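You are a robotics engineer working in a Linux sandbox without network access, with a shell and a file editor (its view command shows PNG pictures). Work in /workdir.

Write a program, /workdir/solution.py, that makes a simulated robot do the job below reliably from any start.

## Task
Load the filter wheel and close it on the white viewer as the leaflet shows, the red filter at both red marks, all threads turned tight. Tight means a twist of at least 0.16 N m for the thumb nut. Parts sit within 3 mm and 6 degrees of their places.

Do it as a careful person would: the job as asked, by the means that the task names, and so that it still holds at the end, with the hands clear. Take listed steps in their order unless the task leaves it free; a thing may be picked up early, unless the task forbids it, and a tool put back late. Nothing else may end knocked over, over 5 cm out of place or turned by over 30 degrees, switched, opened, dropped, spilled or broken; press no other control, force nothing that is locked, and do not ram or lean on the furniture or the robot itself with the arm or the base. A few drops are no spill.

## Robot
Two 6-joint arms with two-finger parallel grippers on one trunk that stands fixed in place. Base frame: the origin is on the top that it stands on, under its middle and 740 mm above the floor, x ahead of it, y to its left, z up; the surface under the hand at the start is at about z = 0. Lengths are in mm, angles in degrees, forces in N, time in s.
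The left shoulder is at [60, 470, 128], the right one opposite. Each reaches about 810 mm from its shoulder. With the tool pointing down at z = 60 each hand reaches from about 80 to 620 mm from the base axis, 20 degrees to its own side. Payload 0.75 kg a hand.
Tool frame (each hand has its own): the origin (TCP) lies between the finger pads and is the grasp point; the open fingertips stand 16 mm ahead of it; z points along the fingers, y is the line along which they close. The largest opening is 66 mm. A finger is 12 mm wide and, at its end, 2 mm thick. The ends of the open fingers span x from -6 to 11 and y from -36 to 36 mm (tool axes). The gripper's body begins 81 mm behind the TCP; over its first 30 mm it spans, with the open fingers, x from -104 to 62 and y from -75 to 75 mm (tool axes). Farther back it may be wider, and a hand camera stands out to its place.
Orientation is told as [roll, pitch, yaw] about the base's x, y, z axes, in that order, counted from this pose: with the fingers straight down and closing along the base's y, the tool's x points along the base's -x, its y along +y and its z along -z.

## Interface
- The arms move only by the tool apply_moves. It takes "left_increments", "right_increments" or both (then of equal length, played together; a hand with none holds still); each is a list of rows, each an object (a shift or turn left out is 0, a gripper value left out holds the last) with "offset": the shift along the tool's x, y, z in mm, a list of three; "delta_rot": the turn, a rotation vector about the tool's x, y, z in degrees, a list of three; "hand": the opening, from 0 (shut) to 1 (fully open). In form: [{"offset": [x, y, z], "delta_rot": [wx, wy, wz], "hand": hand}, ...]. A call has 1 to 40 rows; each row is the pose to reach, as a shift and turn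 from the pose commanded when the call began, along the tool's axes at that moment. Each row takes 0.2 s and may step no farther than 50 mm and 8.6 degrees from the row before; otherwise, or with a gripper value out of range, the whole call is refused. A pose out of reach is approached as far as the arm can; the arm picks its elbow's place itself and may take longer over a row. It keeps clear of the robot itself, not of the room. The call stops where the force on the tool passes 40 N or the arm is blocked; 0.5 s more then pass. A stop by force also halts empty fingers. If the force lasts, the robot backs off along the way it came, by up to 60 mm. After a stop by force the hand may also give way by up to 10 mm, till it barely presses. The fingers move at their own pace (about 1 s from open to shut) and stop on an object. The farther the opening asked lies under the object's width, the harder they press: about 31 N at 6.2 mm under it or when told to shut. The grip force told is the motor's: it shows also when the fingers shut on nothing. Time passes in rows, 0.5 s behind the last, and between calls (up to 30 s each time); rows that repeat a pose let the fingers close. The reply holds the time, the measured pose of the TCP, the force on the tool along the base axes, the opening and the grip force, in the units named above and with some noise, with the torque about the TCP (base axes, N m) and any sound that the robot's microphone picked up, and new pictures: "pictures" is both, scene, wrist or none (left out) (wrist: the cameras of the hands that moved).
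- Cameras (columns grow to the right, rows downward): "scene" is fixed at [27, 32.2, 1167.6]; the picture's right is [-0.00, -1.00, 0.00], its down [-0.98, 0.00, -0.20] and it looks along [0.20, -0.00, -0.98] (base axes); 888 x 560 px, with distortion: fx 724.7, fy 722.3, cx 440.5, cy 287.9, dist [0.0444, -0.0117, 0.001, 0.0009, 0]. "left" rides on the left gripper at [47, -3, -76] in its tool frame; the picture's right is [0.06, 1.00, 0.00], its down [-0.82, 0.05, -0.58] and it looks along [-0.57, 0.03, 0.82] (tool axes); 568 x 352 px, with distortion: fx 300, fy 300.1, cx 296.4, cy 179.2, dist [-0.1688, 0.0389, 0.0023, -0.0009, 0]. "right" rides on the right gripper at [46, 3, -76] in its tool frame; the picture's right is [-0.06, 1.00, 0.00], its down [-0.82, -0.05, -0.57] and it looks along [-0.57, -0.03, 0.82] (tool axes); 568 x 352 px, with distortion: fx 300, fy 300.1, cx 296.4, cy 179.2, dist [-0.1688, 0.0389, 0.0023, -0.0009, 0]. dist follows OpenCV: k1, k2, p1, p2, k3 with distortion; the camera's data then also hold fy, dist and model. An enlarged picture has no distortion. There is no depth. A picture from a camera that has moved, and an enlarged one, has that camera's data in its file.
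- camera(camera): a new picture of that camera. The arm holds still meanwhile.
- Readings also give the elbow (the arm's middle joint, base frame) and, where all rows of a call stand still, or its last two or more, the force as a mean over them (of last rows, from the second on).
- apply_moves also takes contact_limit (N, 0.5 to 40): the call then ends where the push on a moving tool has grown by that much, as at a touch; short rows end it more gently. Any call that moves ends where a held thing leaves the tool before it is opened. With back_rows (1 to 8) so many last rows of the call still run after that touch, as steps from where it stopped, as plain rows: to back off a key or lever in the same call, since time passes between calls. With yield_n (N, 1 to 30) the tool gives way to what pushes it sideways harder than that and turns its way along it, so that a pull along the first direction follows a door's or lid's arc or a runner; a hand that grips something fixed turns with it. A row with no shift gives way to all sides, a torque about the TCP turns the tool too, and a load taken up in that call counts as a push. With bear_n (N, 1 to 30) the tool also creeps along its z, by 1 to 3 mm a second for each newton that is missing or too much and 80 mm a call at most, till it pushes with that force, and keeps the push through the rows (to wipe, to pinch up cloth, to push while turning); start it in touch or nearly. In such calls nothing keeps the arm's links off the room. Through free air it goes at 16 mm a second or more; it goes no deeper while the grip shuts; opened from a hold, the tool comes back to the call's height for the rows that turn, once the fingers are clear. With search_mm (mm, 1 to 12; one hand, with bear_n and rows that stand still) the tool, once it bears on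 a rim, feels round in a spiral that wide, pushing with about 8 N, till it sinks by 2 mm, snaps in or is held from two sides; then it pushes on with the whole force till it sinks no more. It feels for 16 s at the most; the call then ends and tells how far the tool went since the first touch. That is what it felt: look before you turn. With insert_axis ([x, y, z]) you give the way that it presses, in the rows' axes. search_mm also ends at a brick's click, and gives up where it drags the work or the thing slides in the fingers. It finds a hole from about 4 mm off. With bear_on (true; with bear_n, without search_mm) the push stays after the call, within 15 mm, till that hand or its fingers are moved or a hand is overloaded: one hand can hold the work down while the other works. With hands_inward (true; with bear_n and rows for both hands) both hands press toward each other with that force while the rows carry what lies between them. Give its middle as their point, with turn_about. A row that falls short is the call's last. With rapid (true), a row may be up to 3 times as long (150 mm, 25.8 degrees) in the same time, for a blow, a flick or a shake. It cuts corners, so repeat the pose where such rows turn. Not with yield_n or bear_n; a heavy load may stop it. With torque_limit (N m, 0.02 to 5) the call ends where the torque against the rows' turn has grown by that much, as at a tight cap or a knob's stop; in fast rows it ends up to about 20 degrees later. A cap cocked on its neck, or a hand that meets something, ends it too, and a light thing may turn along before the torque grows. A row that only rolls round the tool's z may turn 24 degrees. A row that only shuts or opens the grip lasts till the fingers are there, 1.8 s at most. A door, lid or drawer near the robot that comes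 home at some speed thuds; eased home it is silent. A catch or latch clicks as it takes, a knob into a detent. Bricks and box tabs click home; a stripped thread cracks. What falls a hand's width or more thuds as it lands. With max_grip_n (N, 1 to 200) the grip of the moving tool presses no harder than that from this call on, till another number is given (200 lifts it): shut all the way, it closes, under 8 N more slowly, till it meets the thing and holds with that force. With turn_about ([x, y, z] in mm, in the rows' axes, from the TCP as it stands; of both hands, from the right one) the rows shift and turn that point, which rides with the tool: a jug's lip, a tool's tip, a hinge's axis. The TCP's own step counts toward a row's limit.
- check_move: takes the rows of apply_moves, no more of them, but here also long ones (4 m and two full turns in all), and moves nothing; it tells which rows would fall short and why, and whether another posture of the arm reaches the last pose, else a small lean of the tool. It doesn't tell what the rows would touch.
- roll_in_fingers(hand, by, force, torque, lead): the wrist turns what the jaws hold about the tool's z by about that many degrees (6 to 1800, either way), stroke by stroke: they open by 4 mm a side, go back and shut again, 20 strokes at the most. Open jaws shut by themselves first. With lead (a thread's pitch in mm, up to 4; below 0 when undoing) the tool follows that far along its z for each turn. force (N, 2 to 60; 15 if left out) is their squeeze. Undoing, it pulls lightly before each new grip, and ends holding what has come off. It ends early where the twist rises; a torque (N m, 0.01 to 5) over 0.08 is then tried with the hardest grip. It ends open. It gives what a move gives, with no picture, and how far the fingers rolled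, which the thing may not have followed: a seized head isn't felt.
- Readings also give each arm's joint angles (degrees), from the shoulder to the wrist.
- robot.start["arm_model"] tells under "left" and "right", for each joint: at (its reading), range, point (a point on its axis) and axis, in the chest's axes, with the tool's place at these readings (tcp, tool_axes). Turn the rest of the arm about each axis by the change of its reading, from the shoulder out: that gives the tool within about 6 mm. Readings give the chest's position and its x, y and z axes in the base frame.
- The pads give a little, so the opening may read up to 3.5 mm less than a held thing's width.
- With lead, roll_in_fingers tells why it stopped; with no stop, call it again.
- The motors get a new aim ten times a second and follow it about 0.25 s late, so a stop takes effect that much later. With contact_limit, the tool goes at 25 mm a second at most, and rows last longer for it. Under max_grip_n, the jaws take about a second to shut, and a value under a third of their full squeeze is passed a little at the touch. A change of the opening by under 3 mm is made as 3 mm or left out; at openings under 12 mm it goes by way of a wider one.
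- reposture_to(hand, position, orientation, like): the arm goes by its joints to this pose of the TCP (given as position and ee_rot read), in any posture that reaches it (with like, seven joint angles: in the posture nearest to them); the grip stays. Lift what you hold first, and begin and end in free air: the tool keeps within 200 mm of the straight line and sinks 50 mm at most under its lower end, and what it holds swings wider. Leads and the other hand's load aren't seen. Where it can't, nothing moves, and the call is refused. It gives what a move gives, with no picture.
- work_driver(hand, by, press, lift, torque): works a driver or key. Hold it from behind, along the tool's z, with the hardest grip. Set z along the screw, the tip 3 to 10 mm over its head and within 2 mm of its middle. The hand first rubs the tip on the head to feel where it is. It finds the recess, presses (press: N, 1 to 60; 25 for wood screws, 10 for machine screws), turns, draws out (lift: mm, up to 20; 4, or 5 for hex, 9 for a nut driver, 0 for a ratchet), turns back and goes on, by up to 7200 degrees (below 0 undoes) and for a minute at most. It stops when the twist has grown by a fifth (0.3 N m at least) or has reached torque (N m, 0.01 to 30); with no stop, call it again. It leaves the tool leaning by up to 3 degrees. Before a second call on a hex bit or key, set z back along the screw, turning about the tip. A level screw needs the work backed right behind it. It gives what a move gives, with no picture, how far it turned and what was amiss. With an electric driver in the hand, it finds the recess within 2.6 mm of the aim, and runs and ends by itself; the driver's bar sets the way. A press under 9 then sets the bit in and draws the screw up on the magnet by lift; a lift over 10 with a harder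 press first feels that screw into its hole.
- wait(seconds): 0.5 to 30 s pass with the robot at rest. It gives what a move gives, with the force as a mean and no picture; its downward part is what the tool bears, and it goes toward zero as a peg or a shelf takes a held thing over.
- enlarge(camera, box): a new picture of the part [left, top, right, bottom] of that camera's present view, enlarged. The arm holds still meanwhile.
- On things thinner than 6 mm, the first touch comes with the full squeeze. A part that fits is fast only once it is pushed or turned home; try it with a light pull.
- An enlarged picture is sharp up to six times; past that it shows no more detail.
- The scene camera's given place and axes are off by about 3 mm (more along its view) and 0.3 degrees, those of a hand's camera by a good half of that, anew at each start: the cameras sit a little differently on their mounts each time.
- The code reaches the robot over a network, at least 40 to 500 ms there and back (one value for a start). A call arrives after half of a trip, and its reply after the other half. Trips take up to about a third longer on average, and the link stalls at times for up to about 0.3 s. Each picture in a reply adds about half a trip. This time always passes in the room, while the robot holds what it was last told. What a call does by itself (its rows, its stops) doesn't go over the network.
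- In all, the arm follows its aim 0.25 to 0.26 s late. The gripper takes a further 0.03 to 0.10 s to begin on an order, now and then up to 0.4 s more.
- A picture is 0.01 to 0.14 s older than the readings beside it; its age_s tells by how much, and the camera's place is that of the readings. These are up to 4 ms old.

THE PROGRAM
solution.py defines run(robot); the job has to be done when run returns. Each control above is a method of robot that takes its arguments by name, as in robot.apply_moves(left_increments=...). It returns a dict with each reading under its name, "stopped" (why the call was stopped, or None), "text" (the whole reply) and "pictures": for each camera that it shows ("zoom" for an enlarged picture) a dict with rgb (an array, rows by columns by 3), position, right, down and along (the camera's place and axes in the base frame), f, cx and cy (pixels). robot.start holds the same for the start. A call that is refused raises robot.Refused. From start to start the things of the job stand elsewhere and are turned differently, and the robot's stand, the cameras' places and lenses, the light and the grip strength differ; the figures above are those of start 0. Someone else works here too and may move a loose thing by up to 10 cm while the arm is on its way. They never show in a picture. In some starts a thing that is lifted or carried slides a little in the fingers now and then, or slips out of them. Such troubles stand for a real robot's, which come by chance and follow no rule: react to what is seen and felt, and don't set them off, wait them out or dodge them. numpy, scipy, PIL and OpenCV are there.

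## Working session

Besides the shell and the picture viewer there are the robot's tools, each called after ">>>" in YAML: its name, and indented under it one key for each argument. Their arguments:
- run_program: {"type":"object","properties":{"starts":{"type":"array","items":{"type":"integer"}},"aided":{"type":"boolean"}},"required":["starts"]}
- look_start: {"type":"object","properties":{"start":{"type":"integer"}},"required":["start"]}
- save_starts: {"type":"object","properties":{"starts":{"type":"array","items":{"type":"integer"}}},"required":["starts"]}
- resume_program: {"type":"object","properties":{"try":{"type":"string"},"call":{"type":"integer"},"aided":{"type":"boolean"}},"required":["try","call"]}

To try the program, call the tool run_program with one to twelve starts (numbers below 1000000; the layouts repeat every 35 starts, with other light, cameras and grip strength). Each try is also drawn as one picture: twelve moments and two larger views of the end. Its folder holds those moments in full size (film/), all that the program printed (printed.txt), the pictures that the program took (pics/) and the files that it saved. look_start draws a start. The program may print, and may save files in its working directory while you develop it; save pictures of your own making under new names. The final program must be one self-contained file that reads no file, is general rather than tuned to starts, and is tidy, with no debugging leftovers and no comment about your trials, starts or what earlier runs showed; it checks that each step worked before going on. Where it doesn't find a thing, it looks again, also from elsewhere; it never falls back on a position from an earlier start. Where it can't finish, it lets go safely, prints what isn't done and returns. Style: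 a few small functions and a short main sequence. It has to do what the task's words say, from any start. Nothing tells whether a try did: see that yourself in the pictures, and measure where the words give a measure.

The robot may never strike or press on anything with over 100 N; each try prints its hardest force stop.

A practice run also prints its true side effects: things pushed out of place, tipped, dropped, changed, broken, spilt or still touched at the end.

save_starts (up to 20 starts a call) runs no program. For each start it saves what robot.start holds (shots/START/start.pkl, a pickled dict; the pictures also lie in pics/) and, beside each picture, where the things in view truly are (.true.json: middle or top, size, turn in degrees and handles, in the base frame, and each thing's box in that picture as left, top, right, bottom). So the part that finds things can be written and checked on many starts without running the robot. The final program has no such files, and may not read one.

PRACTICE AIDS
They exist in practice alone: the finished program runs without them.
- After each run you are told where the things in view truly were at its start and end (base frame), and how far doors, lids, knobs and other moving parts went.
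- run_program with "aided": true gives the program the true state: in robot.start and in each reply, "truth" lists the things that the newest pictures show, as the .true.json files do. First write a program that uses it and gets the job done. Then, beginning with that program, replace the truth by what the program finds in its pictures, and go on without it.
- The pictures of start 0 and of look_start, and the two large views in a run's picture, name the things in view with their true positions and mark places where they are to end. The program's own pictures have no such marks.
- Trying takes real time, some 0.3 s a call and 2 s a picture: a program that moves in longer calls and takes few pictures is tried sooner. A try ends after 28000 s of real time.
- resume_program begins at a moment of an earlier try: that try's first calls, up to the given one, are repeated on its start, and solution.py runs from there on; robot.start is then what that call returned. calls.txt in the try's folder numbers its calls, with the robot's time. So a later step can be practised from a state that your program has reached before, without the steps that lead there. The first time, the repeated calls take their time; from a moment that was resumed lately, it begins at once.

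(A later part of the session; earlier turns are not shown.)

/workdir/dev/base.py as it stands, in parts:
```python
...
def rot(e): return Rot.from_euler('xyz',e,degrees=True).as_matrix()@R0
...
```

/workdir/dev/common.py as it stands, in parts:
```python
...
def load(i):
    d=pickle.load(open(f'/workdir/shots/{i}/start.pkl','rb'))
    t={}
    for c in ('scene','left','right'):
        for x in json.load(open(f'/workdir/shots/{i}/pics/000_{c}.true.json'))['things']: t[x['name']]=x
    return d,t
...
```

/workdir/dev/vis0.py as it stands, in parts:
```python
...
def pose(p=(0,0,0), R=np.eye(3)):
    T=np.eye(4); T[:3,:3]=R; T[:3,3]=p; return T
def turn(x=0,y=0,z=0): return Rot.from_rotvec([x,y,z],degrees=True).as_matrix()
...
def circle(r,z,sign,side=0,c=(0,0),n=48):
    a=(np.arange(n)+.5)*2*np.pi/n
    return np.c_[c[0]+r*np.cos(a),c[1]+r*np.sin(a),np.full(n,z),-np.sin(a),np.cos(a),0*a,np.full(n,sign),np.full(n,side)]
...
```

View /workdir/tmp/a.png

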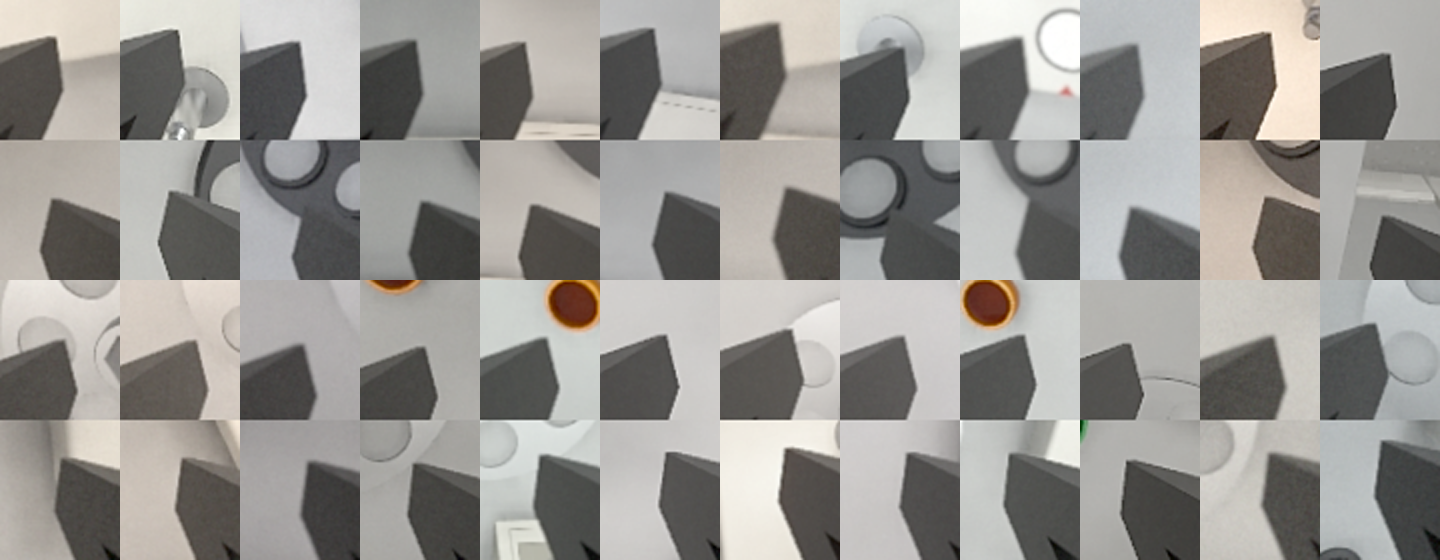

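```bash
cd /workdir/dev; cat > an4.py <<'EOF'
import sys,pickle; from vis0 import *; from base import rot
from scipy.optimize import least_squares
np.set_printoptions(suppress=True,linewidth=200,precision=2)
T,start,log=pickle.load(open('/workdir/runs/006_start0/log.pkl','rb'))
M=start['arm_model']['left']; J=[0,1,3,4,5,6]
def fk(q):
    T=np.eye(4)
    for k,j in enumerate(J):
        a=np.array(M['axis'][j]); a/=np.linalg.norm(a); p=np.array(M['point'][j]); R=turn(*(a*(q[k]-M['at'][j])))
        T=T@pose(p-R@p,R)
    return pose([0,0,128])@T@pose(M['tcp'],Rot.from_matrix(np.array(M['tool_axes']).T).as_matrix())
def ik(T,q):
    return least_squares(lambda q:gap(fk(q),T),q).x
qp=0
for l in log:
    tcp=pose(l['r']['left_position'],rot(l['r']['left_ee_rot'])); q=np.array(l['r']['left_joint angles'])[J]
    qm=ik(tcp,q); qc=ik(pose(*l['cmd']),q)
    Jm=np.stack([gap(fk(qm+d*.01),fk(qm))/.01 for d in np.eye(6)],1); Jm[:3]*=180/np.pi/1000
    tau=Jm.T@np.r_[l['r']['left_ft_force'],l['r']['left_torque']]
    print('%-9s'%l['tag'],'dq',qc-qp,'err',qc-qm,'tau',tau); qp=qc
print(fk(np.zeros(6)))
EOF
python3 an4.py
```

```text
high      dq [ 35.44  -9.57 106.07   0.03  83.54  35.4 ] err [ 0.17 -0.29 -0.2  -0.18  0.25 -0.11] tau [-0.16 -0.16 -1.65 -0.13 -0.84  0.02]
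pose      dq [  2.29   1.62  16.2    0.   -17.83   2.28] err [ 0.63  0.99 -0.19 -0.13  0.04  0.58] tau [-0.29 -0.29 -0.42 -0.2   0.02  0.  ]
pose      dq [ -4.36  -0.63   0.67  -0.04  -0.03 -54.35] err [ 0.06  0.36 -0.15 -0.5   0.28  0.17] tau [ 0.01 -0.11 -1.09 -0.03 -0.45 -0.01]
pose      dq [ -1.05   1.53  -1.63  -0.03   0.08 -51.04] err [-0.14  0.68 -0.46 -0.46  0.06 -0.25] tau [-0.    0.17  1.55  0.08  0.72  0.07]
pose      dq [  0.58   2.48  -2.74   0.     0.22 -49.42] err [ 0.24  0.96 -1.07 -0.44  0.47  0.02] tau [0.01 0.53 2.34 0.04 1.41 0.02]
pose      dq [ -2.89 -14.25  16.65   4.94 -21.95 104.16] err [ 0.47 -0.19  0.01 -1.27 -0.03  1.18] tau [-0.19  0.09 -1.78  0.05 -0.99  0.05]
pose      dq [  3.74  24.67 -26.94  -7.04  41.77   7.2 ] err [ 0.4   0.88 -0.97 -0.51  0.84  0.51] tau [-0.18 -0.06  1.2  -0.09  0.71 -0.05]
pose      dq [  4.33 -11.27  11.24   2.19 -19.9   93.77] err [-0.01 -0.26 -0.07 -0.32  0.12  0.13] tau [ 0.21 -0.14 -1.83  0.14 -0.97 -0.01]
pose      dq [ 0.32  2.5  -2.85 -0.02  0.31 50.32] err [ 0.2   0.8  -0.7  -0.44  0.34  0.18] tau [-0.14  0.18  1.46 -0.08  0.84  0.01]
pose      dq [  8.57   4.17  -2.48 -13.72  13.56 -87.16] err [ 0.43 -0.   -0.19 -0.42  0.37  0.03] tau [ 0.31  0.24 -1.36  0.05 -1.03 -0.02]
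pose      dq [-21.46 -14.85  16.32  35.52 -23.56 -36.87] err [ 0.1  -0.11 -0.07 -0.24 -0.06  0.62] tau [-0.39  0.02 -1.4   0.04 -0.82  0.  ]
pose      dq [ 12.23   9.53  -3.84 -21.8    1.21  23.38] err [ 0.12  0.79 -0.64 -0.61  0.49  0.35] tau [0.1  0.45 1.57 0.12 0.62 0.03]
step0 1   dq [-0.12  0.14 -0.16 -0.    0.02 -0.12] err [-0.01  0.88 -0.76 -0.35  0.48  0.18] tau [-0.2   0.11  1.4  -0.07  0.69  0.02]
step0 1   dq [-0.12  0.14 -0.16 -0.    0.02 -0.12] err [-0.13  0.78 -0.87 -0.33  0.56  0.05] tau [ 0.02  0.28  1.76  0.04  0.89 -0.01]
step0 2   dq [-0.24  0.28 -0.32 -0.    0.04 -0.24] err [-0.15  0.73 -0.85 -0.33  0.58 -0.07] tau [-0.29  0.45  1.81 -0.07  0.84  0.07]
step0 2   dq [-0.23  0.28 -0.32 -0.    0.05 -0.23] err [-0.13  0.9  -0.75 -0.35  0.45 -0.04] tau [0.16 0.1  1.31 0.14 0.64 0.04]
step0 3   dq [-0.35  0.42 -0.49 -0.    0.07 -0.35] err [-0.22  0.84 -0.83 -0.33  0.45 -0.14] tau [0.37 0.17 1.26 0.25 0.63 0.03]
step0 3   dq [-0.34  0.42 -0.49 -0.    0.08 -0.34] err [-0.01  0.93 -0.8  -0.34  0.33  0.17] tau [0.07 0.38 1.77 0.12 0.84 0.04]
step0 -1  dq [ 0.11 -0.14  0.16  0.   -0.03  0.11] err [ 0.1   0.75 -0.62 -0.34  0.32  0.28] tau [0.04 0.22 0.89 0.08 0.34 0.03]
step0 -1  dq [ 0.11 -0.14  0.16  0.   -0.03  0.11] err [ 0.21  0.59 -0.42 -0.34  0.29  0.39] tau [-0.13 -0.21  0.04 -0.02  0.07  0.03]
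step0 -2  dq [ 0.23 -0.28  0.33  0.   -0.05  0.23] err [ 0.17  0.32 -0.09 -0.34  0.22  0.46] tau [ 0.06 -0.16 -0.27  0.09 -0.1   0.  ]
step0 -2  dq [ 0.23 -0.28  0.32  0.   -0.05  0.23] err [ 0.34 -0.02  0.16 -0.31  0.18  0.5 ] tau [-0.05  0.02 -1.06 -0.02 -0.71 -0.02]
step0 -3  dq [ 0.35 -0.42  0.48  0.   -0.07  0.35] err [ 0.23 -0.26  0.08 -0.33  0.15  0.41] tau [-0.24  0.08 -1.6  -0.09 -1.03  0.03]
step0 -3  dq [ 0.36 -0.42  0.48  0.   -0.06  0.36] err [ 0.24 -0.36  0.17 -0.31  0.02  0.41] tau [-0.08  0.02 -1.82 -0.05 -1.05 -0.01]
step1 1   dq [-0.16 -0.11  0.12 -0.   -0.02 -0.16] err [ 0.09 -0.28  0.1  -0.31  0.01  0.25] tau [-0.21  0.02 -1.76 -0.11 -0.97  0.01]
step1 1   dq [-0.16 -0.11  0.12 -0.   -0.02 -0.16] err [-0.08 -0.35  0.13 -0.31  0.04  0.09] tau [-0.32  0.12 -1.58 -0.14 -0.91  0.01]
step1 2   dq [-0.32 -0.21  0.24 -0.   -0.03 -0.32] err [-0.12 -0.48  0.21 -0.31  0.09 -0.05] tau [-0.04 -0.08 -1.82  0.06 -0.96  0.05]
step1 2   dq [-0.32 -0.21  0.24 -0.   -0.03 -0.32] err [ 0.04 -0.35  0.01 -0.31  0.16  0.11] tau [ 0.16 -0.24 -2.01  0.1  -1.   -0.02]
step1 3   dq [-0.48 -0.31  0.36 -0.   -0.04 -0.48] err [-0.01 -0.32 -0.03 -0.31  0.16  0.16] tau [-0.12  0.17 -1.42 -0.02 -0.86  0.03]
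step1 3   dq [-0.49 -0.31  0.35 -0.   -0.04 -0.49] err [-0.27 -0.3  -0.03 -0.31  0.14 -0.1 ] tau [-0.    0.2  -1.32 -0.   -0.8   0.01]
step1 -1  dq [ 0.16  0.1  -0.12  0.    0.01  0.16] err [-0.08 -0.16 -0.19 -0.31  0.16  0.08] tau [-0.07  0.27 -0.67 -0.06 -0.46 -0.02]
step1 -1  dq [ 0.16  0.1  -0.12  0.    0.01  0.16] err [ 0.15 -0.02 -0.32 -0.4   0.21  0.37] tau [ 0.12  0.58 -0.03  0.04 -0.43 -0.02]
step1 -2  dq [ 0.32  0.21 -0.24  0.    0.03  0.32] err [ 0.23  0.24 -0.61 -0.33  0.33  0.41] tau [0.03 0.59 0.61 0.05 0.11 0.02]
step1 -2  dq [ 0.32  0.21 -0.24  0.    0.03  0.32] err [ 0.13  0.41 -0.69 -0.33  0.24  0.41] tau [-0.14  0.55  0.71 -0.08  0.   -0.01]
step1 -3  dq [ 0.48  0.32 -0.36  0.    0.04  0.48] err [ 0.07  0.76 -0.59 -0.33  0.29  0.25] tau [-0.02  0.23  1.31 -0.    0.58  0.02]
step1 -3  dq [ 0.47  0.32 -0.37  0.    0.05  0.47] err [ 0.33  0.92 -0.51 -0.35  0.19  0.52] tau [-0.17  0.17  1.32 -0.08  0.61  0.01]
step2 1   dq [-0.   -0.11 -0.1  -0.    0.21  0.  ] err [ 0.13  0.73 -0.54 -0.25  0.35  0.26] tau [-0.2   0.18  1.16 -0.09  0.53  0.02]
step2 1   dq [-0.   -0.11 -0.1  -0.    0.21  0.  ] err [-0.06  0.57 -0.56 -0.3   0.31  0.1 ] tau [-0.12  0.53  1.18 -0.04  0.32 -0.01]
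step2 2   dq [-0.   -0.22 -0.2  -0.    0.42  0.  ] err [-0.09  0.39 -0.76 -0.28  0.55  0.06] tau [0.04 0.34 1.22 0.05 0.41 0.02]
step2 2   dq [-0.   -0.22 -0.2  -0.    0.42  0.  ] err [-0.03  0.17 -0.78 -0.31  0.43  0.13] tau [-0.12  0.82  0.84 -0.08 -0.1  -0.  ]
step2 3   dq [-0.   -0.32 -0.31 -0.    0.63  0.  ] err [-0.03 -0.12 -0.69 -0.38  0.56  0.17] tau [ 0.24  0.75  0.74  0.17 -0.1   0.02]
step2 3   dq [-0.   -0.31 -0.31 -0.    0.63  0.  ] err [-0.03 -0.34 -0.68 -0.34  0.49  0.15] tau [-0.03  0.74  0.68  0.01 -0.16  0.03]
step2 -1  dq [ 0.    0.1   0.1   0.   -0.21 -0.  ] err [-0.07 -0.18 -0.57 -0.26  0.3   0.16] tau [-0.06  0.58 -0.02 -0.   -0.32 -0.  ]
step2 -1  dq [ 0.    0.1   0.1   0.   -0.21 -0.  ] err [-0.01 -0.07 -0.46 -0.35  0.13  0.27] tau [ 0.03  0.57  0.18  0.06 -0.09  0.01]
step2 -2  dq [ 0.    0.21  0.21  0.   -0.42 -0.  ] err [-0.06  0.11 -0.19 -0.28  0.26  0.09] tau [-0.   -0.17 -1.19  0.02 -0.48  0.  ]
step2 -2  dq [ 0.    0.21  0.2   0.   -0.42 -0.  ] err [-0.03  0.39 -0.09 -0.32  0.16  0.13] tau [ 0.08 -0.29 -0.45  0.06  0.07 -0.01]
step2 -3  dq [ 0.    0.33  0.3   0.   -0.63 -0.  ] err [-0.05  0.69 -0.12 -0.27  0.11  0.1 ] tau [-0.08 -0.38 -0.66 -0.   -0.06  0.02]
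step2 -3  dq [ 0.    0.33  0.3   0.   -0.63 -0.  ] err [-0.01  0.73 -0.1  -0.37  0.11  0.19] tau [-0.03 -0.44 -0.13  0.03  0.31  0.02]
wait      dq [-0. -0. -0.  0.  0. -0.] err [-0.07  0.6  -0.08 -0.27  0.16  0.08] tau [ 0.05 -0.79 -0.71  0.06  0.12  0.04]
hand      dq [-0.  0.  0. -0. -0. -0.] err [-0.04  0.64 -0.2  -0.3   0.38  0.22] tau [ 0.05 -0.25 -0.55 -0.01 -0.04 -0.01]
hand      dq [ 0. -0.  0.  0.  0.  0.] err [-0.05  0.6  -0.19 -0.3   0.42  0.22] tau [-0.07 -0.47 -0.67 -0.12  0.01 -0.02]
hand      dq [-0.  0. -0. -0.  0. -0.] err [ 0.08  0.61 -0.35 -0.63  0.52  0.52] tau [ 0.2  -0.4   0.22  0.08  0.27 -0.  ]
hand      dq [ 0. -0.  0.  0. -0.  0.] err [ 0.07  0.53 -0.25 -0.37  0.46  0.38] tau [ 0.26 -0.09  0.58  0.2   0.28  0.01]
[[  1.     0.    -0.   119.5 ]
 [ -0.     1.     0.   470.03]
 [  0.    -0.     1.   927.76]
 [  0.     0.     0.     1.  ]]
```

```bash
cd /workdir; cat > dev/kin0.py <<'EOF'
import numpy as np, pickle
from scipy.spatial.transform import Rotation as Rot
def pose(p=(0,0,0), R=np.eye(3)):
    T=np.eye(4); T[:3,:3]=R; T[:3,3]=p; return T
def turn(x=0,y=0,z=0): return Rot.from_rotvec([x,y,z],degrees=True).as_matrix()
inv=np.linalg.inv
def gap(A,B): return np.r_[A[:3,3]-B[:3,3],Rot.from_matrix(A[:3,:3]@B[:3,:3].T).as_rotvec(degrees=True)]
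DOWN=np.diag([-1.,1,-1]); JO=[0,1,3,4,5,6]
def tool(p,yaw,tilt=0): return pose(p,turn(z=yaw)@turn(y=-tilt)@DOWN)
class Arm:
    def __init__(s,robot,side):
        s.robot=robot; s.side=side; s.r=robot.start; s.M=robot.start['arm_model'][side]; s.hand=1
        s.cmd=pose(s.read()[:3,3],DOWN)
    def read(s): return pose(s.r[s.side+'_position'],Rot.from_euler('xyz',s.r[s.side+'_ee_rot'],degrees=True).as_matrix()@DOWN)
    def q(s): return np.array(s.r[s.side+'_joint angles'])[JO]
    def fk(s,q):
        T=np.eye(4); M=s.M
        for k,j in enumerate(JO):
            a=np.array(M['axis'][j]); a/=np.linalg.norm(a); p=np.array(M['point'][j]); R=turn(*(a*(q[k]-M['at'][j])))
            T=T@pose(p-R@p,R)
        return pose([0,0,128])@T@pose(M['tcp'],Rot.from_matrix(np.array(M['tool_axes']).T).as_matrix())
    def ik(s,T,q):
        for _ in range(12):
            F=s.fk(q); J=np.stack([gap(s.fk(q+d*.01),F)/.01 for d in np.eye(6)],1); e=gap(T,F)
            q=q+np.clip(np.linalg.solve(J.T@J+1e-4*np.eye(6),J.T@e),-25,25)
            if abs(e).max()<1e-3: break
        return q
    def send(s,Ts,**kw):
        rows=[]
        for T in Ts:
            D=inv(s.cmd)@T; rows.append(dict(offset=D[:3,3].tolist(),delta_rot=Rot.from_matrix(D[:3,:3]).as_rotvec(degrees=True).tolist(),hand=s.hand))
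        s.r=s.robot.apply_moves(**{s.side+'_increments':rows},**kw); s.cmd=Ts[-1]; return s.r
    def line(s,T,step=40):
        g=gap(T,s.cmd); n=max(1,int(np.ceil(max(np.linalg.norm(g[:3])/step,np.linalg.norm(g[3:])/8))))
        return [pose(s.cmd[:3,3]+g[:3]*i/n,turn(*(g[3:]*i/n))@s.cmd[:3,:3]) for i in range(1,n+1)]
    def show(s,tag=''):
        r=s.r; k=s.side; qm=s.ik(s.read(),s.q()); qc=s.ik(s.cmd,qm)
        print(tag,'cmd',s.cmd[:3,3].round(1),'err',gap(s.read(),s.cmd).round(1),'qerr',(qm-qc).round(2),'F',r[k+'_ft_force'],'T',r[k+'_torque'],'w',r[k+'_gripper_width'],r[k+'_grip_force'],r['stopped'])
EOF
cat dev/kin0.py > solution.py; cat >> solution.py <<'EOF'
np.set_printoptions(suppress=True,linewidth=220)
def run(robot):
    L,Rr=Arm(robot,'left'),Arm(robot,'right')
    Rr.send(Rr.line(tool([300,-450,250],0)))
    D=np.array([.25,.65,.55,.4,.3,.3])
    for goal in (tool([300,200,120],-45),tool([340,0,130],-55,10)):
        L.send(L.line(goal)); q=L.ik(goal,L.q())
        rng=np.random.default_rng(0)
        for name,amps in [('none',[0,0]),('A',[1.3,1.3,-1.15,-1.15,1,1,-.85,-.85,.7,.7,-.5,-.5,0,0]),('B',[2,-1.8,1.6,-1.4,1.2,-1,.8,-.6,.4,-.2,0,0]),('C',[1.5,1.5,-1,-1,0,0])]:
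            for k in range(5):
                d=np.random.default_rng(k).normal(size=3); d*=15/np.linalg.norm(d)
                L.send([pose(d)@goal]*2)
                L.send([goal]+[L.fk(q+a*D) for a in amps]); L.show(name)
EOF
```

```text
(no output)
```

>>> run_program:
  starts: [0]
  aided: true

```text
start 0: the program ran to its end; ended at 168 s after 83 calls; force stops 0; side effects: none; picture: runs/007_start0/film.png
truly, at the start (base frame, mm): filter viewer middle [326.0, 8.0, 44.0], turned -80.0 degrees; filter wheel middle [310.0, 292.0, 15.0], turned -167.0 degrees; red filter middle [190.0, -374.0, 8.0], turned 99.0 degrees; yellow filter middle [199.0, 488.0, 8.0], turned 144.0 degrees; blue filter middle [492.0, 466.0, 8.0], turned 153.0 degrees; orange filter middle [283.0, -437.0, 8.0], turned 3.0 degrees; green filter middle [241.0, -189.0, 8.0], turned -147.0 degrees; purple filter middle [69.0, -227.0, 8.0], turned 26.0 degrees; wheel cover middle [400.0, -239.0, 8.0], turned -68.0 degrees; thumb nut middle [472.0, 99.0, 9.0], turned 164.0 degrees; leaflet middle [614.0, 50.0, 133.0], turned -90.0 degrees
truly, at the end (base frame, mm): filter viewer middle [326.0, 8.0, 44.0], turned -80.0 degrees; filter wheel middle [310.0, 292.0, 15.0], turned -167.0 degrees; red filter middle [190.0, -374.0, 8.0], turned 99.0 degrees; yellow filter middle [199.0, 488.0, 8.0], turned 144.0 degrees; blue filter middle [492.0, 466.0, 8.0], turned 153.0 degrees; orange filter middle [283.0, -437.0, 8.0], turned 3.0 degrees; green filter middle [241.0, -189.0, 8.0], turned -147.0 degrees; purple filter middle [69.0, -227.0, 8.0], turned 26.0 degrees; wheel cover middle [400.0, -239.0, 8.0], turned -68.0 degrees; thumb nut middle [472.0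, 99.0, 9.0], turned 164.0 degrees; leaflet middle [614.0, 50.0, 133.0], turned -90.0 degrees
  1.3  0.7 -0.1] qerr [-0.04  0.77 -0.39 -0.06  1.13 -0.12] F [4.3, -6.9, 1.7] T [0.19, 0.04, 0.0] w 65.9 0.0 None
A cmd [340.   0. 130.] err [-1.8  1.  -3.2  0.8  0.6  0. ] qerr [ 0.09  0.45 -0.27  0.07  0.82  0.07] F [2.1, -5.3, 0.8] T [-0.07, 0.03, 0.0] w 65.9 0.1 None
A cmd [340.   0. 130.] err [-3.2  0.9 -3.7  0.9  0.4 -0.3] qerr [ 0.29  0.32  0.05 -0.12  0.64  0.02] F [3.3, -6.4, 1.1] T [0.11, 0.18, -0.02] w 65.9 0.1 None
A cmd [340.   0. 130.] err [-2.5  1.9 -5.1  1.2  0.4 -0.2] qerr [ 0.2   0.39  0.17 -0.21  0.66  0.06] F [4.0, -7.1, 1.7] T [0.15, 0.11, -0.05] w 65.9 0.1 None
A cmd [340.   0. 130.] err [-1.8  0.3 -3.3  0.8  0.4 -0.1] qerr [ 0.16  0.52 -0.37 -0.04  0.75  0.07] F [2.4, -5.4, 1.1] T [0.1, 0.14, -0.01] w 65.9 0.0 None
A cmd [340.   0. 130.] err [-1.1  1.4 -4.   1.   0.5 -0.1] qerr [ 0.03  0.56 -0.31 -0.    0.86 -0.07] F [3.0, -5.8, 2.8] T [0.17, 0.07, 0.06] w 65.9 0.1 None
B cmd [340.   0. 130.] err [-1.1  3.1 -5.6  1.5  0.7 -0.3] qerr [-0.02  0.65 -0.22 -0.13  1.18 -0.28] F [0.4, -1.2, -1.3] T [-0.08, 0.09, -0.01] w 65.9 0.1 None
B cmd [340.   0. 130.] err [-3.1  1.  -1.   0.7  0.6 -0.2] qerr [ 0.16  0.16 -0.18  0.18  0.91 -0.08] F [-4.1, 6.0, -1.7] T [-0.13, -0.15, 0.0] w 65.9 0.2 None
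B cmd [340.   0. 130.] err [-1.   1.8 -6.9  1.4  0.8 -0.1] qerr [-0.02  0.96 -0.49  0.05  1.14 -0.13] F [4.5, -7.9, 1.1] T [0.19, 0.06, -0.01] w 65.9 0.1 None
B cmd [340.   0. 130.] err [-2.5  1.4 -6.7  1.3  0.7 -0.2] qerr [ 0.18  0.77 -0.2  -0.08  0.94  0.01] F [0.8, -2.3, -0.2] T [0.06, -0.03, 0.0] w 65.9 0.0 None
B cmd [340.   0. 130.] err [-0.4  2.6 -5.6  1.3  0.6 -0.4] qerr [-0.1   0.67 -0.23 -0.01  0.96 -0.48] F [4.3, -6.8, 0.9] T [0.12, 0.12, 0.01] w 65.9 0.1 None
C cmd [340.   0. 130.] err [ 1.5  2.6 -6.4  1.1  0.7 -0.2] qerr [-0.3   0.84 -0.36  0.08  0.81 -0.51] F [3.9, -6.5, 0.9] T [0.18, 0.03, -0.01] w 65.9 0.1 None
C cmd [340.   0. 130.] err [-0.7  2.4 -2.2  0.7  0.2 -0.1] qerr [-0.02  0.04  0.28 -0.13  0.4  -0.08] F [2.7, -3.6, 1.1] T [0.0, -0.03, -0.02] w 65.9 0.0 None
C cmd [340.   0. 130.] err [-1.3  1.9 -5.6  1.2  0.5 -0.1] qerr [ 0.09  0.64 -0.16 -0.2   0.84  0.04] F [2.3, -3.4, -0.5] T [-0.01, -0.03, 0.02] w 65.9 0.1 None
C cmd [340.   0. 130.] err [-1.2  1.1 -6.2  1.3  0.4 -0.1] qerr [ 0.16  0.83 -0.39 -0.3   0.88  0.03] F [2.8, -3.4, 0.1] T [-0.07, 0.0, 0.01] w 65.9 0.0 None
C cmd [340.   0. 130.] err [-0.9 -0.8 -2.   0.9  0.1 -0.2] qerr [ 0.24  0.78 -1.05 -0.33  1.1   0.01] F [0.0, 1.9, -0.7] T [-0.12, -0.1, 0.01] w 65.9 0.1 None
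```

```bash
cd /workdir; cat runs/007_start0/printed.txt | cut -c1-170
```

```text
none cmd [300. 200. 120.] err [-1.1  2.   2.4  0.9  0.8 -0.4] qerr [-0.11  0.19 -0.73  0.06  1.73 -0.53] F [2.4, -3.5, 1.0] T [0.15, 0.1, 0.01] w 65.9 0.0 None
none cmd [300. 200. 120.] err [-1.3  5.2  5.2  0.6  0.6 -0.4] qerr [-0.42 -0.68 -0.19  0.04  1.66 -0.83] F [-2.9, 4.4, 0.2] T [0.14, 0.14, 0.01] w 65.9 0.0 None
none cmd [300. 200. 120.] err [ 2.2 -0.7 -0.1  0.6  0.6 -0.3] qerr [-0.21  0.91 -1.15  0.05  1.14 -0.53] F [3.6, -5.8, -0.6] T [-0.1, -0.12, 0.05] w 65.9 0.0 None
none cmd [300. 200. 120.] err [ 1.   0.5 -1.2  0.9  0.9 -0.3] qerr [-0.21  0.93 -0.95  0.07  1.31 -0.53] F [4.8, -4.5, 0.0] T [0.11, 0.16, 0.04] w 65.9 0.1 None
none cmd [300. 200. 120.] err [-0.5  0.8  6.7  0.   0.1 -0.3] qerr [-0.08 -0.53 -0.68  0.11  1.31 -0.42] F [0.3, -0.8, 1.5] T [0.13, 0.14, 0.01] w 65.9 0.1 None
A cmd [300. 200. 120.] err [ 0.1  2.   2.2  0.3  0.4 -0.2] qerr [-0.29 -0.09 -0.33  0.13  0.91 -0.54] F [1.0, -2.1, 0.7] T [0.01, 0.03, 0.0] w 65.9 0.0 None
A cmd [300. 200. 120.] err [-1.6  1.5  4.7  0.3  0.3 -0.2] qerr [ 0.02 -0.44 -0.39  0.02  1.23 -0.19] F [0.1, 0.0, 0.6] T [0.1, -0.01, -0.04] w 65.9 0.1 None
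A cmd [300. 200. 120.] err [-1.1  3.1  3.   0.4  0.4 -0.3] qerr [-0.21 -0.36 -0.15  0.03  1.11 -0.52] F [-0.6, 0.2, -0.1] T [0.07, 0.02, 0.03] w 65.9 0.0 None
A cmd [300. 200. 120.] err [-1.2  2.6  2.1  0.4  0.6 -0.2] qerr [-0.26 -0.19 -0.17  0.25  1.06 -0.55] F [-1.0, 1.0, 0.3] T [-0.04, 0.0, 0.0] w 65.9 0.1 None
A cmd [300. 200. 120.] err [-2.2  2.8  0.7  0.6  0.7 -0.4] qerr [-0.12 -0.12  0.02  0.15  1.   -0.57] F [-0.9, 1.3, -1.1] T [-0.15, -0.1, 0.0] w 65.9 0.0 None
B cmd [300. 200. 120.] err [-1.2  2.2  1.5  0.4  0.6 -0.1] qerr [-0.17 -0.1  -0.17  0.15  0.97 -0.31] F [2.0, -1.7, 0.4] T [0.13, 0.14, 0.02] w 65.9 0.0 None
B cmd [300. 200. 120.] err [-0.6  1.5  3.6  0.4  0.4 -0.3] qerr [-0.1  -0.13 -0.56  0.03  1.29 -0.42] F [-1.5, 1.8, -2.2] T [-0.09, -0.06, 0.0] w 65.9 0.0 None
B cmd [300. 200. 120.] err [ 0.5  2.   1.9  0.4  0.6 -0.3] qerr [-0.34  0.1  -0.51  0.14  1.11 -0.69] F [3.8, -3.6, -0.7] T [0.08, 0.08, 0.01] w 65.9 0.0 None
B cmd [300. 200. 120.] err [-1.2  3.6  1.3  0.4  0.6 -0.1] qerr [-0.32 -0.27  0.09  0.14  0.88 -0.46] F [-0.5, 1.0, 0.0] T [0.0, 0.06, -0.01] w 65.9 0.0 None
B cmd [300. 200. 120.] err [-1.8  2.1  1.9  0.4  0.6 -0.3] qerr [-0.08 -0.18 -0.15  0.14  1.03 -0.43] F [-1.4, 1.1, -2.3] T [-0.2, -0.09, 0.02] w 65.9 0.0 None
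C cmd [300. 200. 120.] err [-0.8  1.5  4.3  0.4  0.4 -0.3] qerr [-0.08 -0.26 -0.54  0.03  1.3  -0.39] F [2.3, -2.0, 0.4] T [0.14, 0.14, 0.01] w 65.9 0.1 None
C cmd [300. 200. 120.] err [ 1.2  2.8  3.8  0.5  0.5 -0.4] qerr [-0.46 -0.04 -0.72  0.03  1.46 -0.87] F [1.0, -1.5, 0.2] T [0.09, 0.03, -0.01] w 65.9 0.1 None
C cmd [300. 200. 120.] err [ 0.3  1.5  1.8  0.5  0.5 -0.3] qerr [-0.21  0.15 -0.56  0.04  1.11 -0.53] F [0.9, -1.8, -2.5] T [-0.08, -0.15, -0.03] w 65.9 0.1 None
C cmd [300. 200. 120.] err [-0.5  1.5 -0.4  0.5  0.5 -0.3] qerr [-0.12  0.2  -0.17  0.04  0.67 -0.43] F [0.6, 0.1, -2.2] T [-0.12, -0.12, -0.08] w 65.9 0.1 None
C cmd [300. 200. 120.] err [ 0.5  0.9  2.5  0.2  0.4 -0.4] qerr [-0.22  0.02 -0.54  0.13  0.91 -0.66] F [1.2, -1.6, -0.8] T [-0.06, -0.08, 0.0] w 65.9 0.2 None
none cmd [340.   0. 130.] err [-0.7  4.1 -4.   1.2  0.4 -0.3] qerr [-0.1   0.13  0.41 -0.15  0.67 -0.36] F [3.6, -5.4, 1.0] T [0.2, 0.08, 0.0] w 65.9 0.0 None
none cmd [340.   0. 130.] err [-3.8  3.1  2.2  0.5  0.3 -0.5] qerr [ 0.14 -0.67  0.65  0.11  0.61 -0.38] F [-4.6, 8.3, -2.0] T [-0.15, -0.07, 0.0] w 65.9 0.1 None
none cmd [340.   0. 130.] err [ -2.6   1.6 -12.1   1.8   1.   -0.3] qerr [ 0.16  1.33 -0.18 -0.01  0.96 -0.13] F [5.4, -10.7, 0.8] T [0.14, 0.1, -0.01] w 65.9 0.0 None
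none cmd [340.   0. 130.] err [ -1.2   0.8 -10.3   1.8   1.   -0.2] qerr [ 0.08  1.55 -0.91 -0.02  1.37 -0.11] F [6.4, -10.8, 0.7] T [0.12, 0.15, -0.04] w 65.9 0.1 None
none cmd [340.   0. 130.] err [-0.7  2.4 -5.7  1.3  0.7 -0.1] qerr [-0.04  0.77 -0.39 -0.06  1.13 -0.12] F [4.3, -6.9, 1.7] T [0.19, 0.04, 0.0] w 65.9 0.0 None
A cmd [340.   0. 130.] err [-1.8  1.  -3.2  0.8  0.6  0. ] qerr [ 0.09  0.45 -0.27  0.07  0.82  0.07] F [2.1, -5.3, 0.8] T [-0.07, 0.03, 0.0] w 65.9 0.1 None
A cmd [340.   0. 130.] err [-3.2  0.9 -3.7  0.9  0.4 -0.3] qerr [ 0.29  0.32  0.05 -0.12  0.64  0.02] F [3.3, -6.4, 1.1] T [0.11, 0.18, -0.02] w 65.9 0.1 None
A cmd [340.   0. 130.] err [-2.5  1.9 -5.1  1.2  0.4 -0.2] qerr [ 0.2   0.39  0.17 -0.21  0.66  0.06] F [4.0, -7.1, 1.7] T [0.15, 0.11, -0.05] w 65.9 0.1 None
A cmd [340.   0. 130.] err [-1.8  0.3 -3.3  0.8  0.4 -0.1] qerr [ 0.16  0.52 -0.37 -0.04  0.75  0.07] F [2.4, -5.4, 1.1] T [0.1, 0.14, -0.01] w 65.9 0.0 None
A cmd [340.   0. 130.] err [-1.1  1.4 -4.   1.   0.5 -0.1] qerr [ 0.03  0.56 -0.31 -0.    0.86 -0.07] F [3.0, -5.8, 2.8] T [0.17, 0.07, 0.06] w 65.9 0.1 None
B cmd [340.   0. 130.] err [-1.1  3.1 -5.6  1.5  0.7 -0.3] qerr [-0.02  0.65 -0.22 -0.13  1.18 -0.28] F [0.4, -1.2, -1.3] T [-0.08, 0.09, -0.01] w 65.9 0.1 None
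B cmd [340.   0. 130.] err [-3.1  1.  -1.   0.7  0.6 -0.2] qerr [ 0.16  0.16 -0.18  0.18  0.91 -0.08] F [-4.1, 6.0, -1.7] T [-0.13, -0.15, 0.0] w 65.9 0.2 None
B cmd [340.   0. 130.] err [-1.   1.8 -6.9  1.4  0.8 -0.1] qerr [-0.02  0.96 -0.49  0.05  1.14 -0.13] F [4.5, -7.9, 1.1] T [0.19, 0.06, -0.01] w 65.9 0.1 None
B cmd [340.   0. 130.] err [-2.5  1.4 -6.7  1.3  0.7 -0.2] qerr [ 0.18  0.77 -0.2  -0.08  0.94  0.01] F [0.8, -2.3, -0.2] T [0.06, -0.03, 0.0] w 65.9 0.0 None
B cmd [340.   0. 130.] err [-0.4  2.6 -5.6  1.3  0.6 -0.4] qerr [-0.1   0.67 -0.23 -0.01  0.96 -0.48] F [4.3, -6.8, 0.9] T [0.12, 0.12, 0.01] w 65.9 0.1 None
C cmd [340.   0. 130.] err [ 1.5  2.6 -6.4  1.1  0.7 -0.2] qerr [-0.3   0.84 -0.36  0.08  0.81 -0.51] F [3.9, -6.5, 0.9] T [0.18, 0.03, -0.01] w 65.9 0.1 None
C cmd [340.   0. 130.] err [-0.7  2.4 -2.2  0.7  0.2 -0.1] qerr [-0.02  0.04  0.28 -0.13  0.4  -0.08] F [2.7, -3.6, 1.1] T [0.0, -0.03, -0.02] w 65.9 0.0 None
C cmd [340.   0. 130.] err [-1.3  1.9 -5.6  1.2  0.5 -0.1] qerr [ 0.09  0.64 -0.16 -0.2   0.84  0.04] F [2.3, -3.4, -0.5] T [-0.01, -0.03, 0.02] w 65.9 0.1 None
C cmd [340.   0. 130.] err [-1.2  1.1 -6.2  1.3  0.4 -0.1] qerr [ 0.16  0.83 -0.39 -0.3   0.88  0.03] F [2.8, -3.4, 0.1] T [-0.07, 0.0, 0.01] w 65.9 0.0 None
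C cmd [340.   0. 130.] err [-0.9 -0.8 -2.   0.9  0.1 -0.2] qerr [ 0.24  0.78 -1.05 -0.33  1.1   0.01] F [0.0, 1.9, -0.7] T [-0.12, -0.1, 0.01] w 65.9 0.1 None
```

```bash
cd /workdir; cat dev/kin0.py > solution.py; cat >> solution.py <<'EOF'
import time
def run(robot):
    L,Rr=Arm(robot,'left'),Arm(robot,'right')
    goal=tool([340,20,150],-55,10); log=[]
    L.send(L.line(goal)); q=L.ik(goal,L.q()); D=np.array([.5,1,-1,.6,.6,.6])
    for a in list(np.arange(0,2,.2))+list(np.arange(2,-2,-.2))+list(np.arange(-2,1,.4))+[1,1,1,1,1,0,0,0,0]:
        L.send([L.fk(q+a*D)]); log.append((q+a*D,L.read(),L.q(),L.r))
    pickle.dump((robot.start['arm_model'],log),open('log.pkl','wb'))
EOF
```

```text
(no output)
```

>>> run_program:
  starts: [1,5,14,21]
  aided: true

```text
start 1: the program ran to its end; ended at 38 s after 48 calls; force stops 0; side effects: none; picture: runs/008_start1/film.png
truly, at the start (base frame, mm): filter viewer middle [377.0, -48.0, 44.0], turned 121.0 degrees; filter wheel middle [356.0, 240.0, 15.0], turned -110.0 degrees; red filter middle [226.0, -416.0, 8.0], turned -169.0 degrees; yellow filter middle [120.0, 249.0, 8.0], turned -6.0 degrees; blue filter middle [399.0, 461.0, 8.0], turned 18.0 degrees; orange filter middle [380.0, -481.0, 8.0], turned 12.0 degrees; green filter middle [57.0, -80.0, 8.0], turned -169.0 degrees; purple filter middle [172.0, -287.0, 8.0], turned 2.0 degrees; wheel cover middle [383.0, -324.0, 8.0], turned -85.0 degrees; thumb nut middle [224.0, -213.0, 9.0], turned 164.0 degrees; leaflet middle [614.0, -50.0, 133.0], turned -90.0 degrees
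truly, at the end (base frame, mm): filter viewer middle [377.0, -48.0, 44.0], turned 121.0 degrees; filter wheel middle [356.0, 240.0, 15.0], turned -110.0 degrees; red filter middle [226.0, -416.0, 8.0], turned -169.0 degrees; yellow filter middle [120.0, 249.0, 8.0], turned -6.0 degrees; blue filter middle [399.0, 461.0, 8.0], turned 18.0 degrees; orange filter middle [380.0, -481.0, 8.0], turned 12.0 degrees; green filter middle [57.0, -80.0, 8.0], turned -169.0 degrees; purple filter middle [172.0, -287.0, 8.0], turned 2.0 degrees; wheel cover middle [383.0, -324.0, 8.0], turned -85.0 degrees; thumb nut middle [224.0, -213.0, 9.0], turned 164.0 degrees; leaflet middle [614.0, -50.0, 133.0], turned -90.0 degrees

start 5: the program ran to its end; ended at 51 s after 48 calls; force stops 0; side effects: none; picture: runs/008_start5/film.png
truly, at the start (base frame, mm): filter viewer middle [276.0, -7.0, 44.0], turned -7.0 degrees; filter wheel middle [241.0, 248.0, 15.0], turned 124.0 degrees; red filter middle [108.0, -338.0, 8.0], turned -107.0 degrees; yellow filter middle [209.0, 429.0, 8.0], turned 156.0 degrees; blue filter middle [475.0, 307.0, 8.0], turned -99.0 degrees; orange filter middle [343.0, -448.0, 8.0], turned -42.0 degrees; green filter middle [120.0, -173.0, 8.0], turned 112.0 degrees; purple filter middle [23.0, -112.0, 8.0], turned -59.0 degrees; wheel cover middle [313.0, -249.0, 8.0], turned -153.0 degrees; thumb nut middle [405.0, 244.0, 9.0], turned -2.0 degrees; leaflet middle [564.0, 0.0, 133.0], turned -90.0 degrees
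truly, at the end (base frame, mm): filter viewer middle [276.0, -7.0, 44.0], turned -7.0 degrees; filter wheel middle [241.0, 248.0, 15.0], turned 124.0 degrees; red filter middle [108.0, -338.0, 8.0], turned -107.0 degrees; yellow filter middle [209.0, 429.0, 8.0], turned 156.0 degrees; blue filter middle [475.0, 307.0, 8.0], turned -99.0 degrees; orange filter middle [343.0, -448.0, 8.0], turned -42.0 degrees; green filter middle [120.0, -173.0, 8.0], turned 112.0 degrees; purple filter middle [23.0, -112.0, 8.0], turned -59.0 degrees; wheel cover middle [313.0, -249.0, 8.0], turned -153.0 degrees; thumb nut middle [405.0, 244.0, 9.0], turned -2.0 degrees; leaflet middle [564.0, 0.0, 133.0], turned -90.0 degrees

start 14: the program ran to its end; ended at 43 s after 48 calls; force stops 0; side effects: none; picture: runs/008_start14/film.png
truly, at the start (base frame, mm): filter viewer middle [299.0, -8.0, 44.0], turned 69.0 degrees; filter wheel middle [284.0, 261.0, 15.0], turned 174.0 degrees; red filter middle [256.0, -554.0, 8.0], turned -47.0 degrees; yellow filter middle [100.0, 317.0, 8.0], turned -11.0 degrees; blue filter middle [265.0, 457.0, 8.0], turned 99.0 degrees; orange filter middle [411.0, -464.0, 8.0], turned 92.0 degrees; green filter middle [275.0, -176.0, 8.0], turned 123.0 degrees; purple filter middle [168.0, -223.0, 8.0], turned 0.0 degrees; wheel cover middle [399.0, -273.0, 8.0], turned -2.0 degrees; thumb nut middle [564.0, 258.0, 9.0], turned -9.0 degrees; leaflet middle [614.0, -50.0, 133.0], turned -90.0 degrees
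truly, at the end (base frame, mm): filter viewer middle [299.0, -8.0, 44.0], turned 69.0 degrees; filter wheel middle [284.0, 261.0, 15.0], turned 174.0 degrees; red filter middle [256.0, -554.0, 8.0], turned -47.0 degrees; yellow filter middle [100.0, 317.0, 8.0], turned -11.0 degrees; blue filter middle [265.0, 457.0, 8.0], turned 99.0 degrees; orange filter middle [411.0, -464.0, 8.0], turned 92.0 degrees; green filter middle [275.0, -176.0, 8.0], turned 123.0 degrees; purple filter middle [168.0, -223.0, 8.0], turned 0.0 degrees; wheel cover middle [399.0, -273.0, 8.0], turned -2.0 degrees; thumb nut middle [564.0, 258.0, 9.0], turned -9.0 degrees; leaflet middle [614.0, -50.0, 133.0], turned -90.0 degrees

start 21: the program ran to its end; ended at 42 s after 48 calls; force stops 0; side effects: none; picture: runs/008_start21/film.png
truly, at the start (base frame, mm): filter viewer middle [337.0, -27.0, 44.0], turned 170.0 degrees; filter wheel middle [314.0, 198.0, 15.0], turned -17.0 degrees; red filter middle [238.0, -502.0, 8.0], turned 63.0 degrees; yellow filter middle [172.0, 210.0, 8.0], turned -6.0 degrees; blue filter middle [286.0, 438.0, 8.0], turned 135.0 degrees; orange filter middle [408.0, -488.0, 8.0], turned 95.0 degrees; green filter middle [123.0, -122.0, 8.0], turned 139.0 degrees; purple filter middle [172.0, -311.0, 8.0], turned 14.0 degrees; wheel cover middle [376.0, -342.0, 8.0], turned -50.0 degrees; thumb nut middle [475.0, 197.0, 9.0], turned 108.0 degrees; leaflet middle [614.0, -50.0, 133.0], turned -90.0 degrees
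truly, at the end (base frame, mm): filter viewer middle [337.0, -27.0, 44.0], turned 170.0 degrees; filter wheel middle [314.0, 198.0, 15.0], turned -17.0 degrees; red filter middle [238.0, -502.0, 8.0], turned 63.0 degrees; yellow filter middle [172.0, 210.0, 8.0], turned -6.0 degrees; blue filter middle [286.0, 438.0, 8.0], turned 135.0 degrees; orange filter middle [408.0, -488.0, 8.0], turned 95.0 degrees; green filter middle [123.0, -122.0, 8.0], turned 139.0 degrees; purple filter middle [172.0, -311.0, 8.0], turned 14.0 degrees; wheel cover middle [376.0, -342.0, 8.0], turned -50.0 degrees; leaflet middle [614.0, -50.0, 133.0], turned -90.0 degrees
```

```bash
cd /workdir/dev; ls -la --time-style=full-iso ../runs/008*/log.pkl; python3 -c "import matplotlib; print(matplotlib.__version__)"; cat > an5.py <<'EOF'
from kin0 import *; import glob, cv2
rows=[]
for f in sorted(glob.glob('../runs/008*/log.pkl')):
    M,log=pickle.load(open(f,'rb')); A=Arm.__new__(Arm); A.M=M['left']
    C=np.array([l[0] for l in log]); Q=np.array([A.ik(l[1],l[2]) for l in log]); q0=C[0].copy()
    print(f,log[-1][3]['time_s']); row=[]
    for j in range(6):
        im=np.full((240,280,3),255,np.uint8); X=np.arange(len(C))*5+10
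        for Y,c in ((C[:,j]-q0[j],(0,0,255)),(Q[:,j]-q0[j],(255,0,0))):
            P=np.c_[X,120-Y*50].astype(np.int32); cv2.polylines(im,[P],False,c,1,cv2.LINE_AA)
            for p in P: cv2.circle(im,tuple(map(int,p)),1,c,-1)
        cv2.rectangle(im,(0,0),(279,239),(0,0,0)); row.append(im)
    rows.append(np.hstack(row))
cv2.imwrite('../tmp/a.png',np.vstack(rows))
EOF
python3 an5.py
```

```text
-rw-r--r-- 1 agent agent 176719 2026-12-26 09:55:14.963868550 +0000 ../runs/008_start1/log.pkl
-rw-r--r-- 1 agent agent 176855 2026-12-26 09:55:18.242219591 +0000 ../runs/008_start14/log.pkl
-rw-r--r-- 1 agent agent 176788 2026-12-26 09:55:15.962683596 +0000 ../runs/008_start21/log.pkl
-rw-r--r-- 1 agent agent 176811 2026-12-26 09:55:27.446607072 +0000 ../runs/008_start5/log.pkl
../runs/008_start1/log.pkl 38.4
../runs/008_start14/log.pkl 42.9
../runs/008_start21/log.pkl 41.9
../runs/008_start5/log.pkl 50.7Traceback (most recent call last):
  File "<string>", line 1, in <module>
    import matplotlib; print(matplotlib.__version__)
    ^^^^^^^^^^^^^^^^^
ModuleNotFoundError: No module named 'matplotlib'
```

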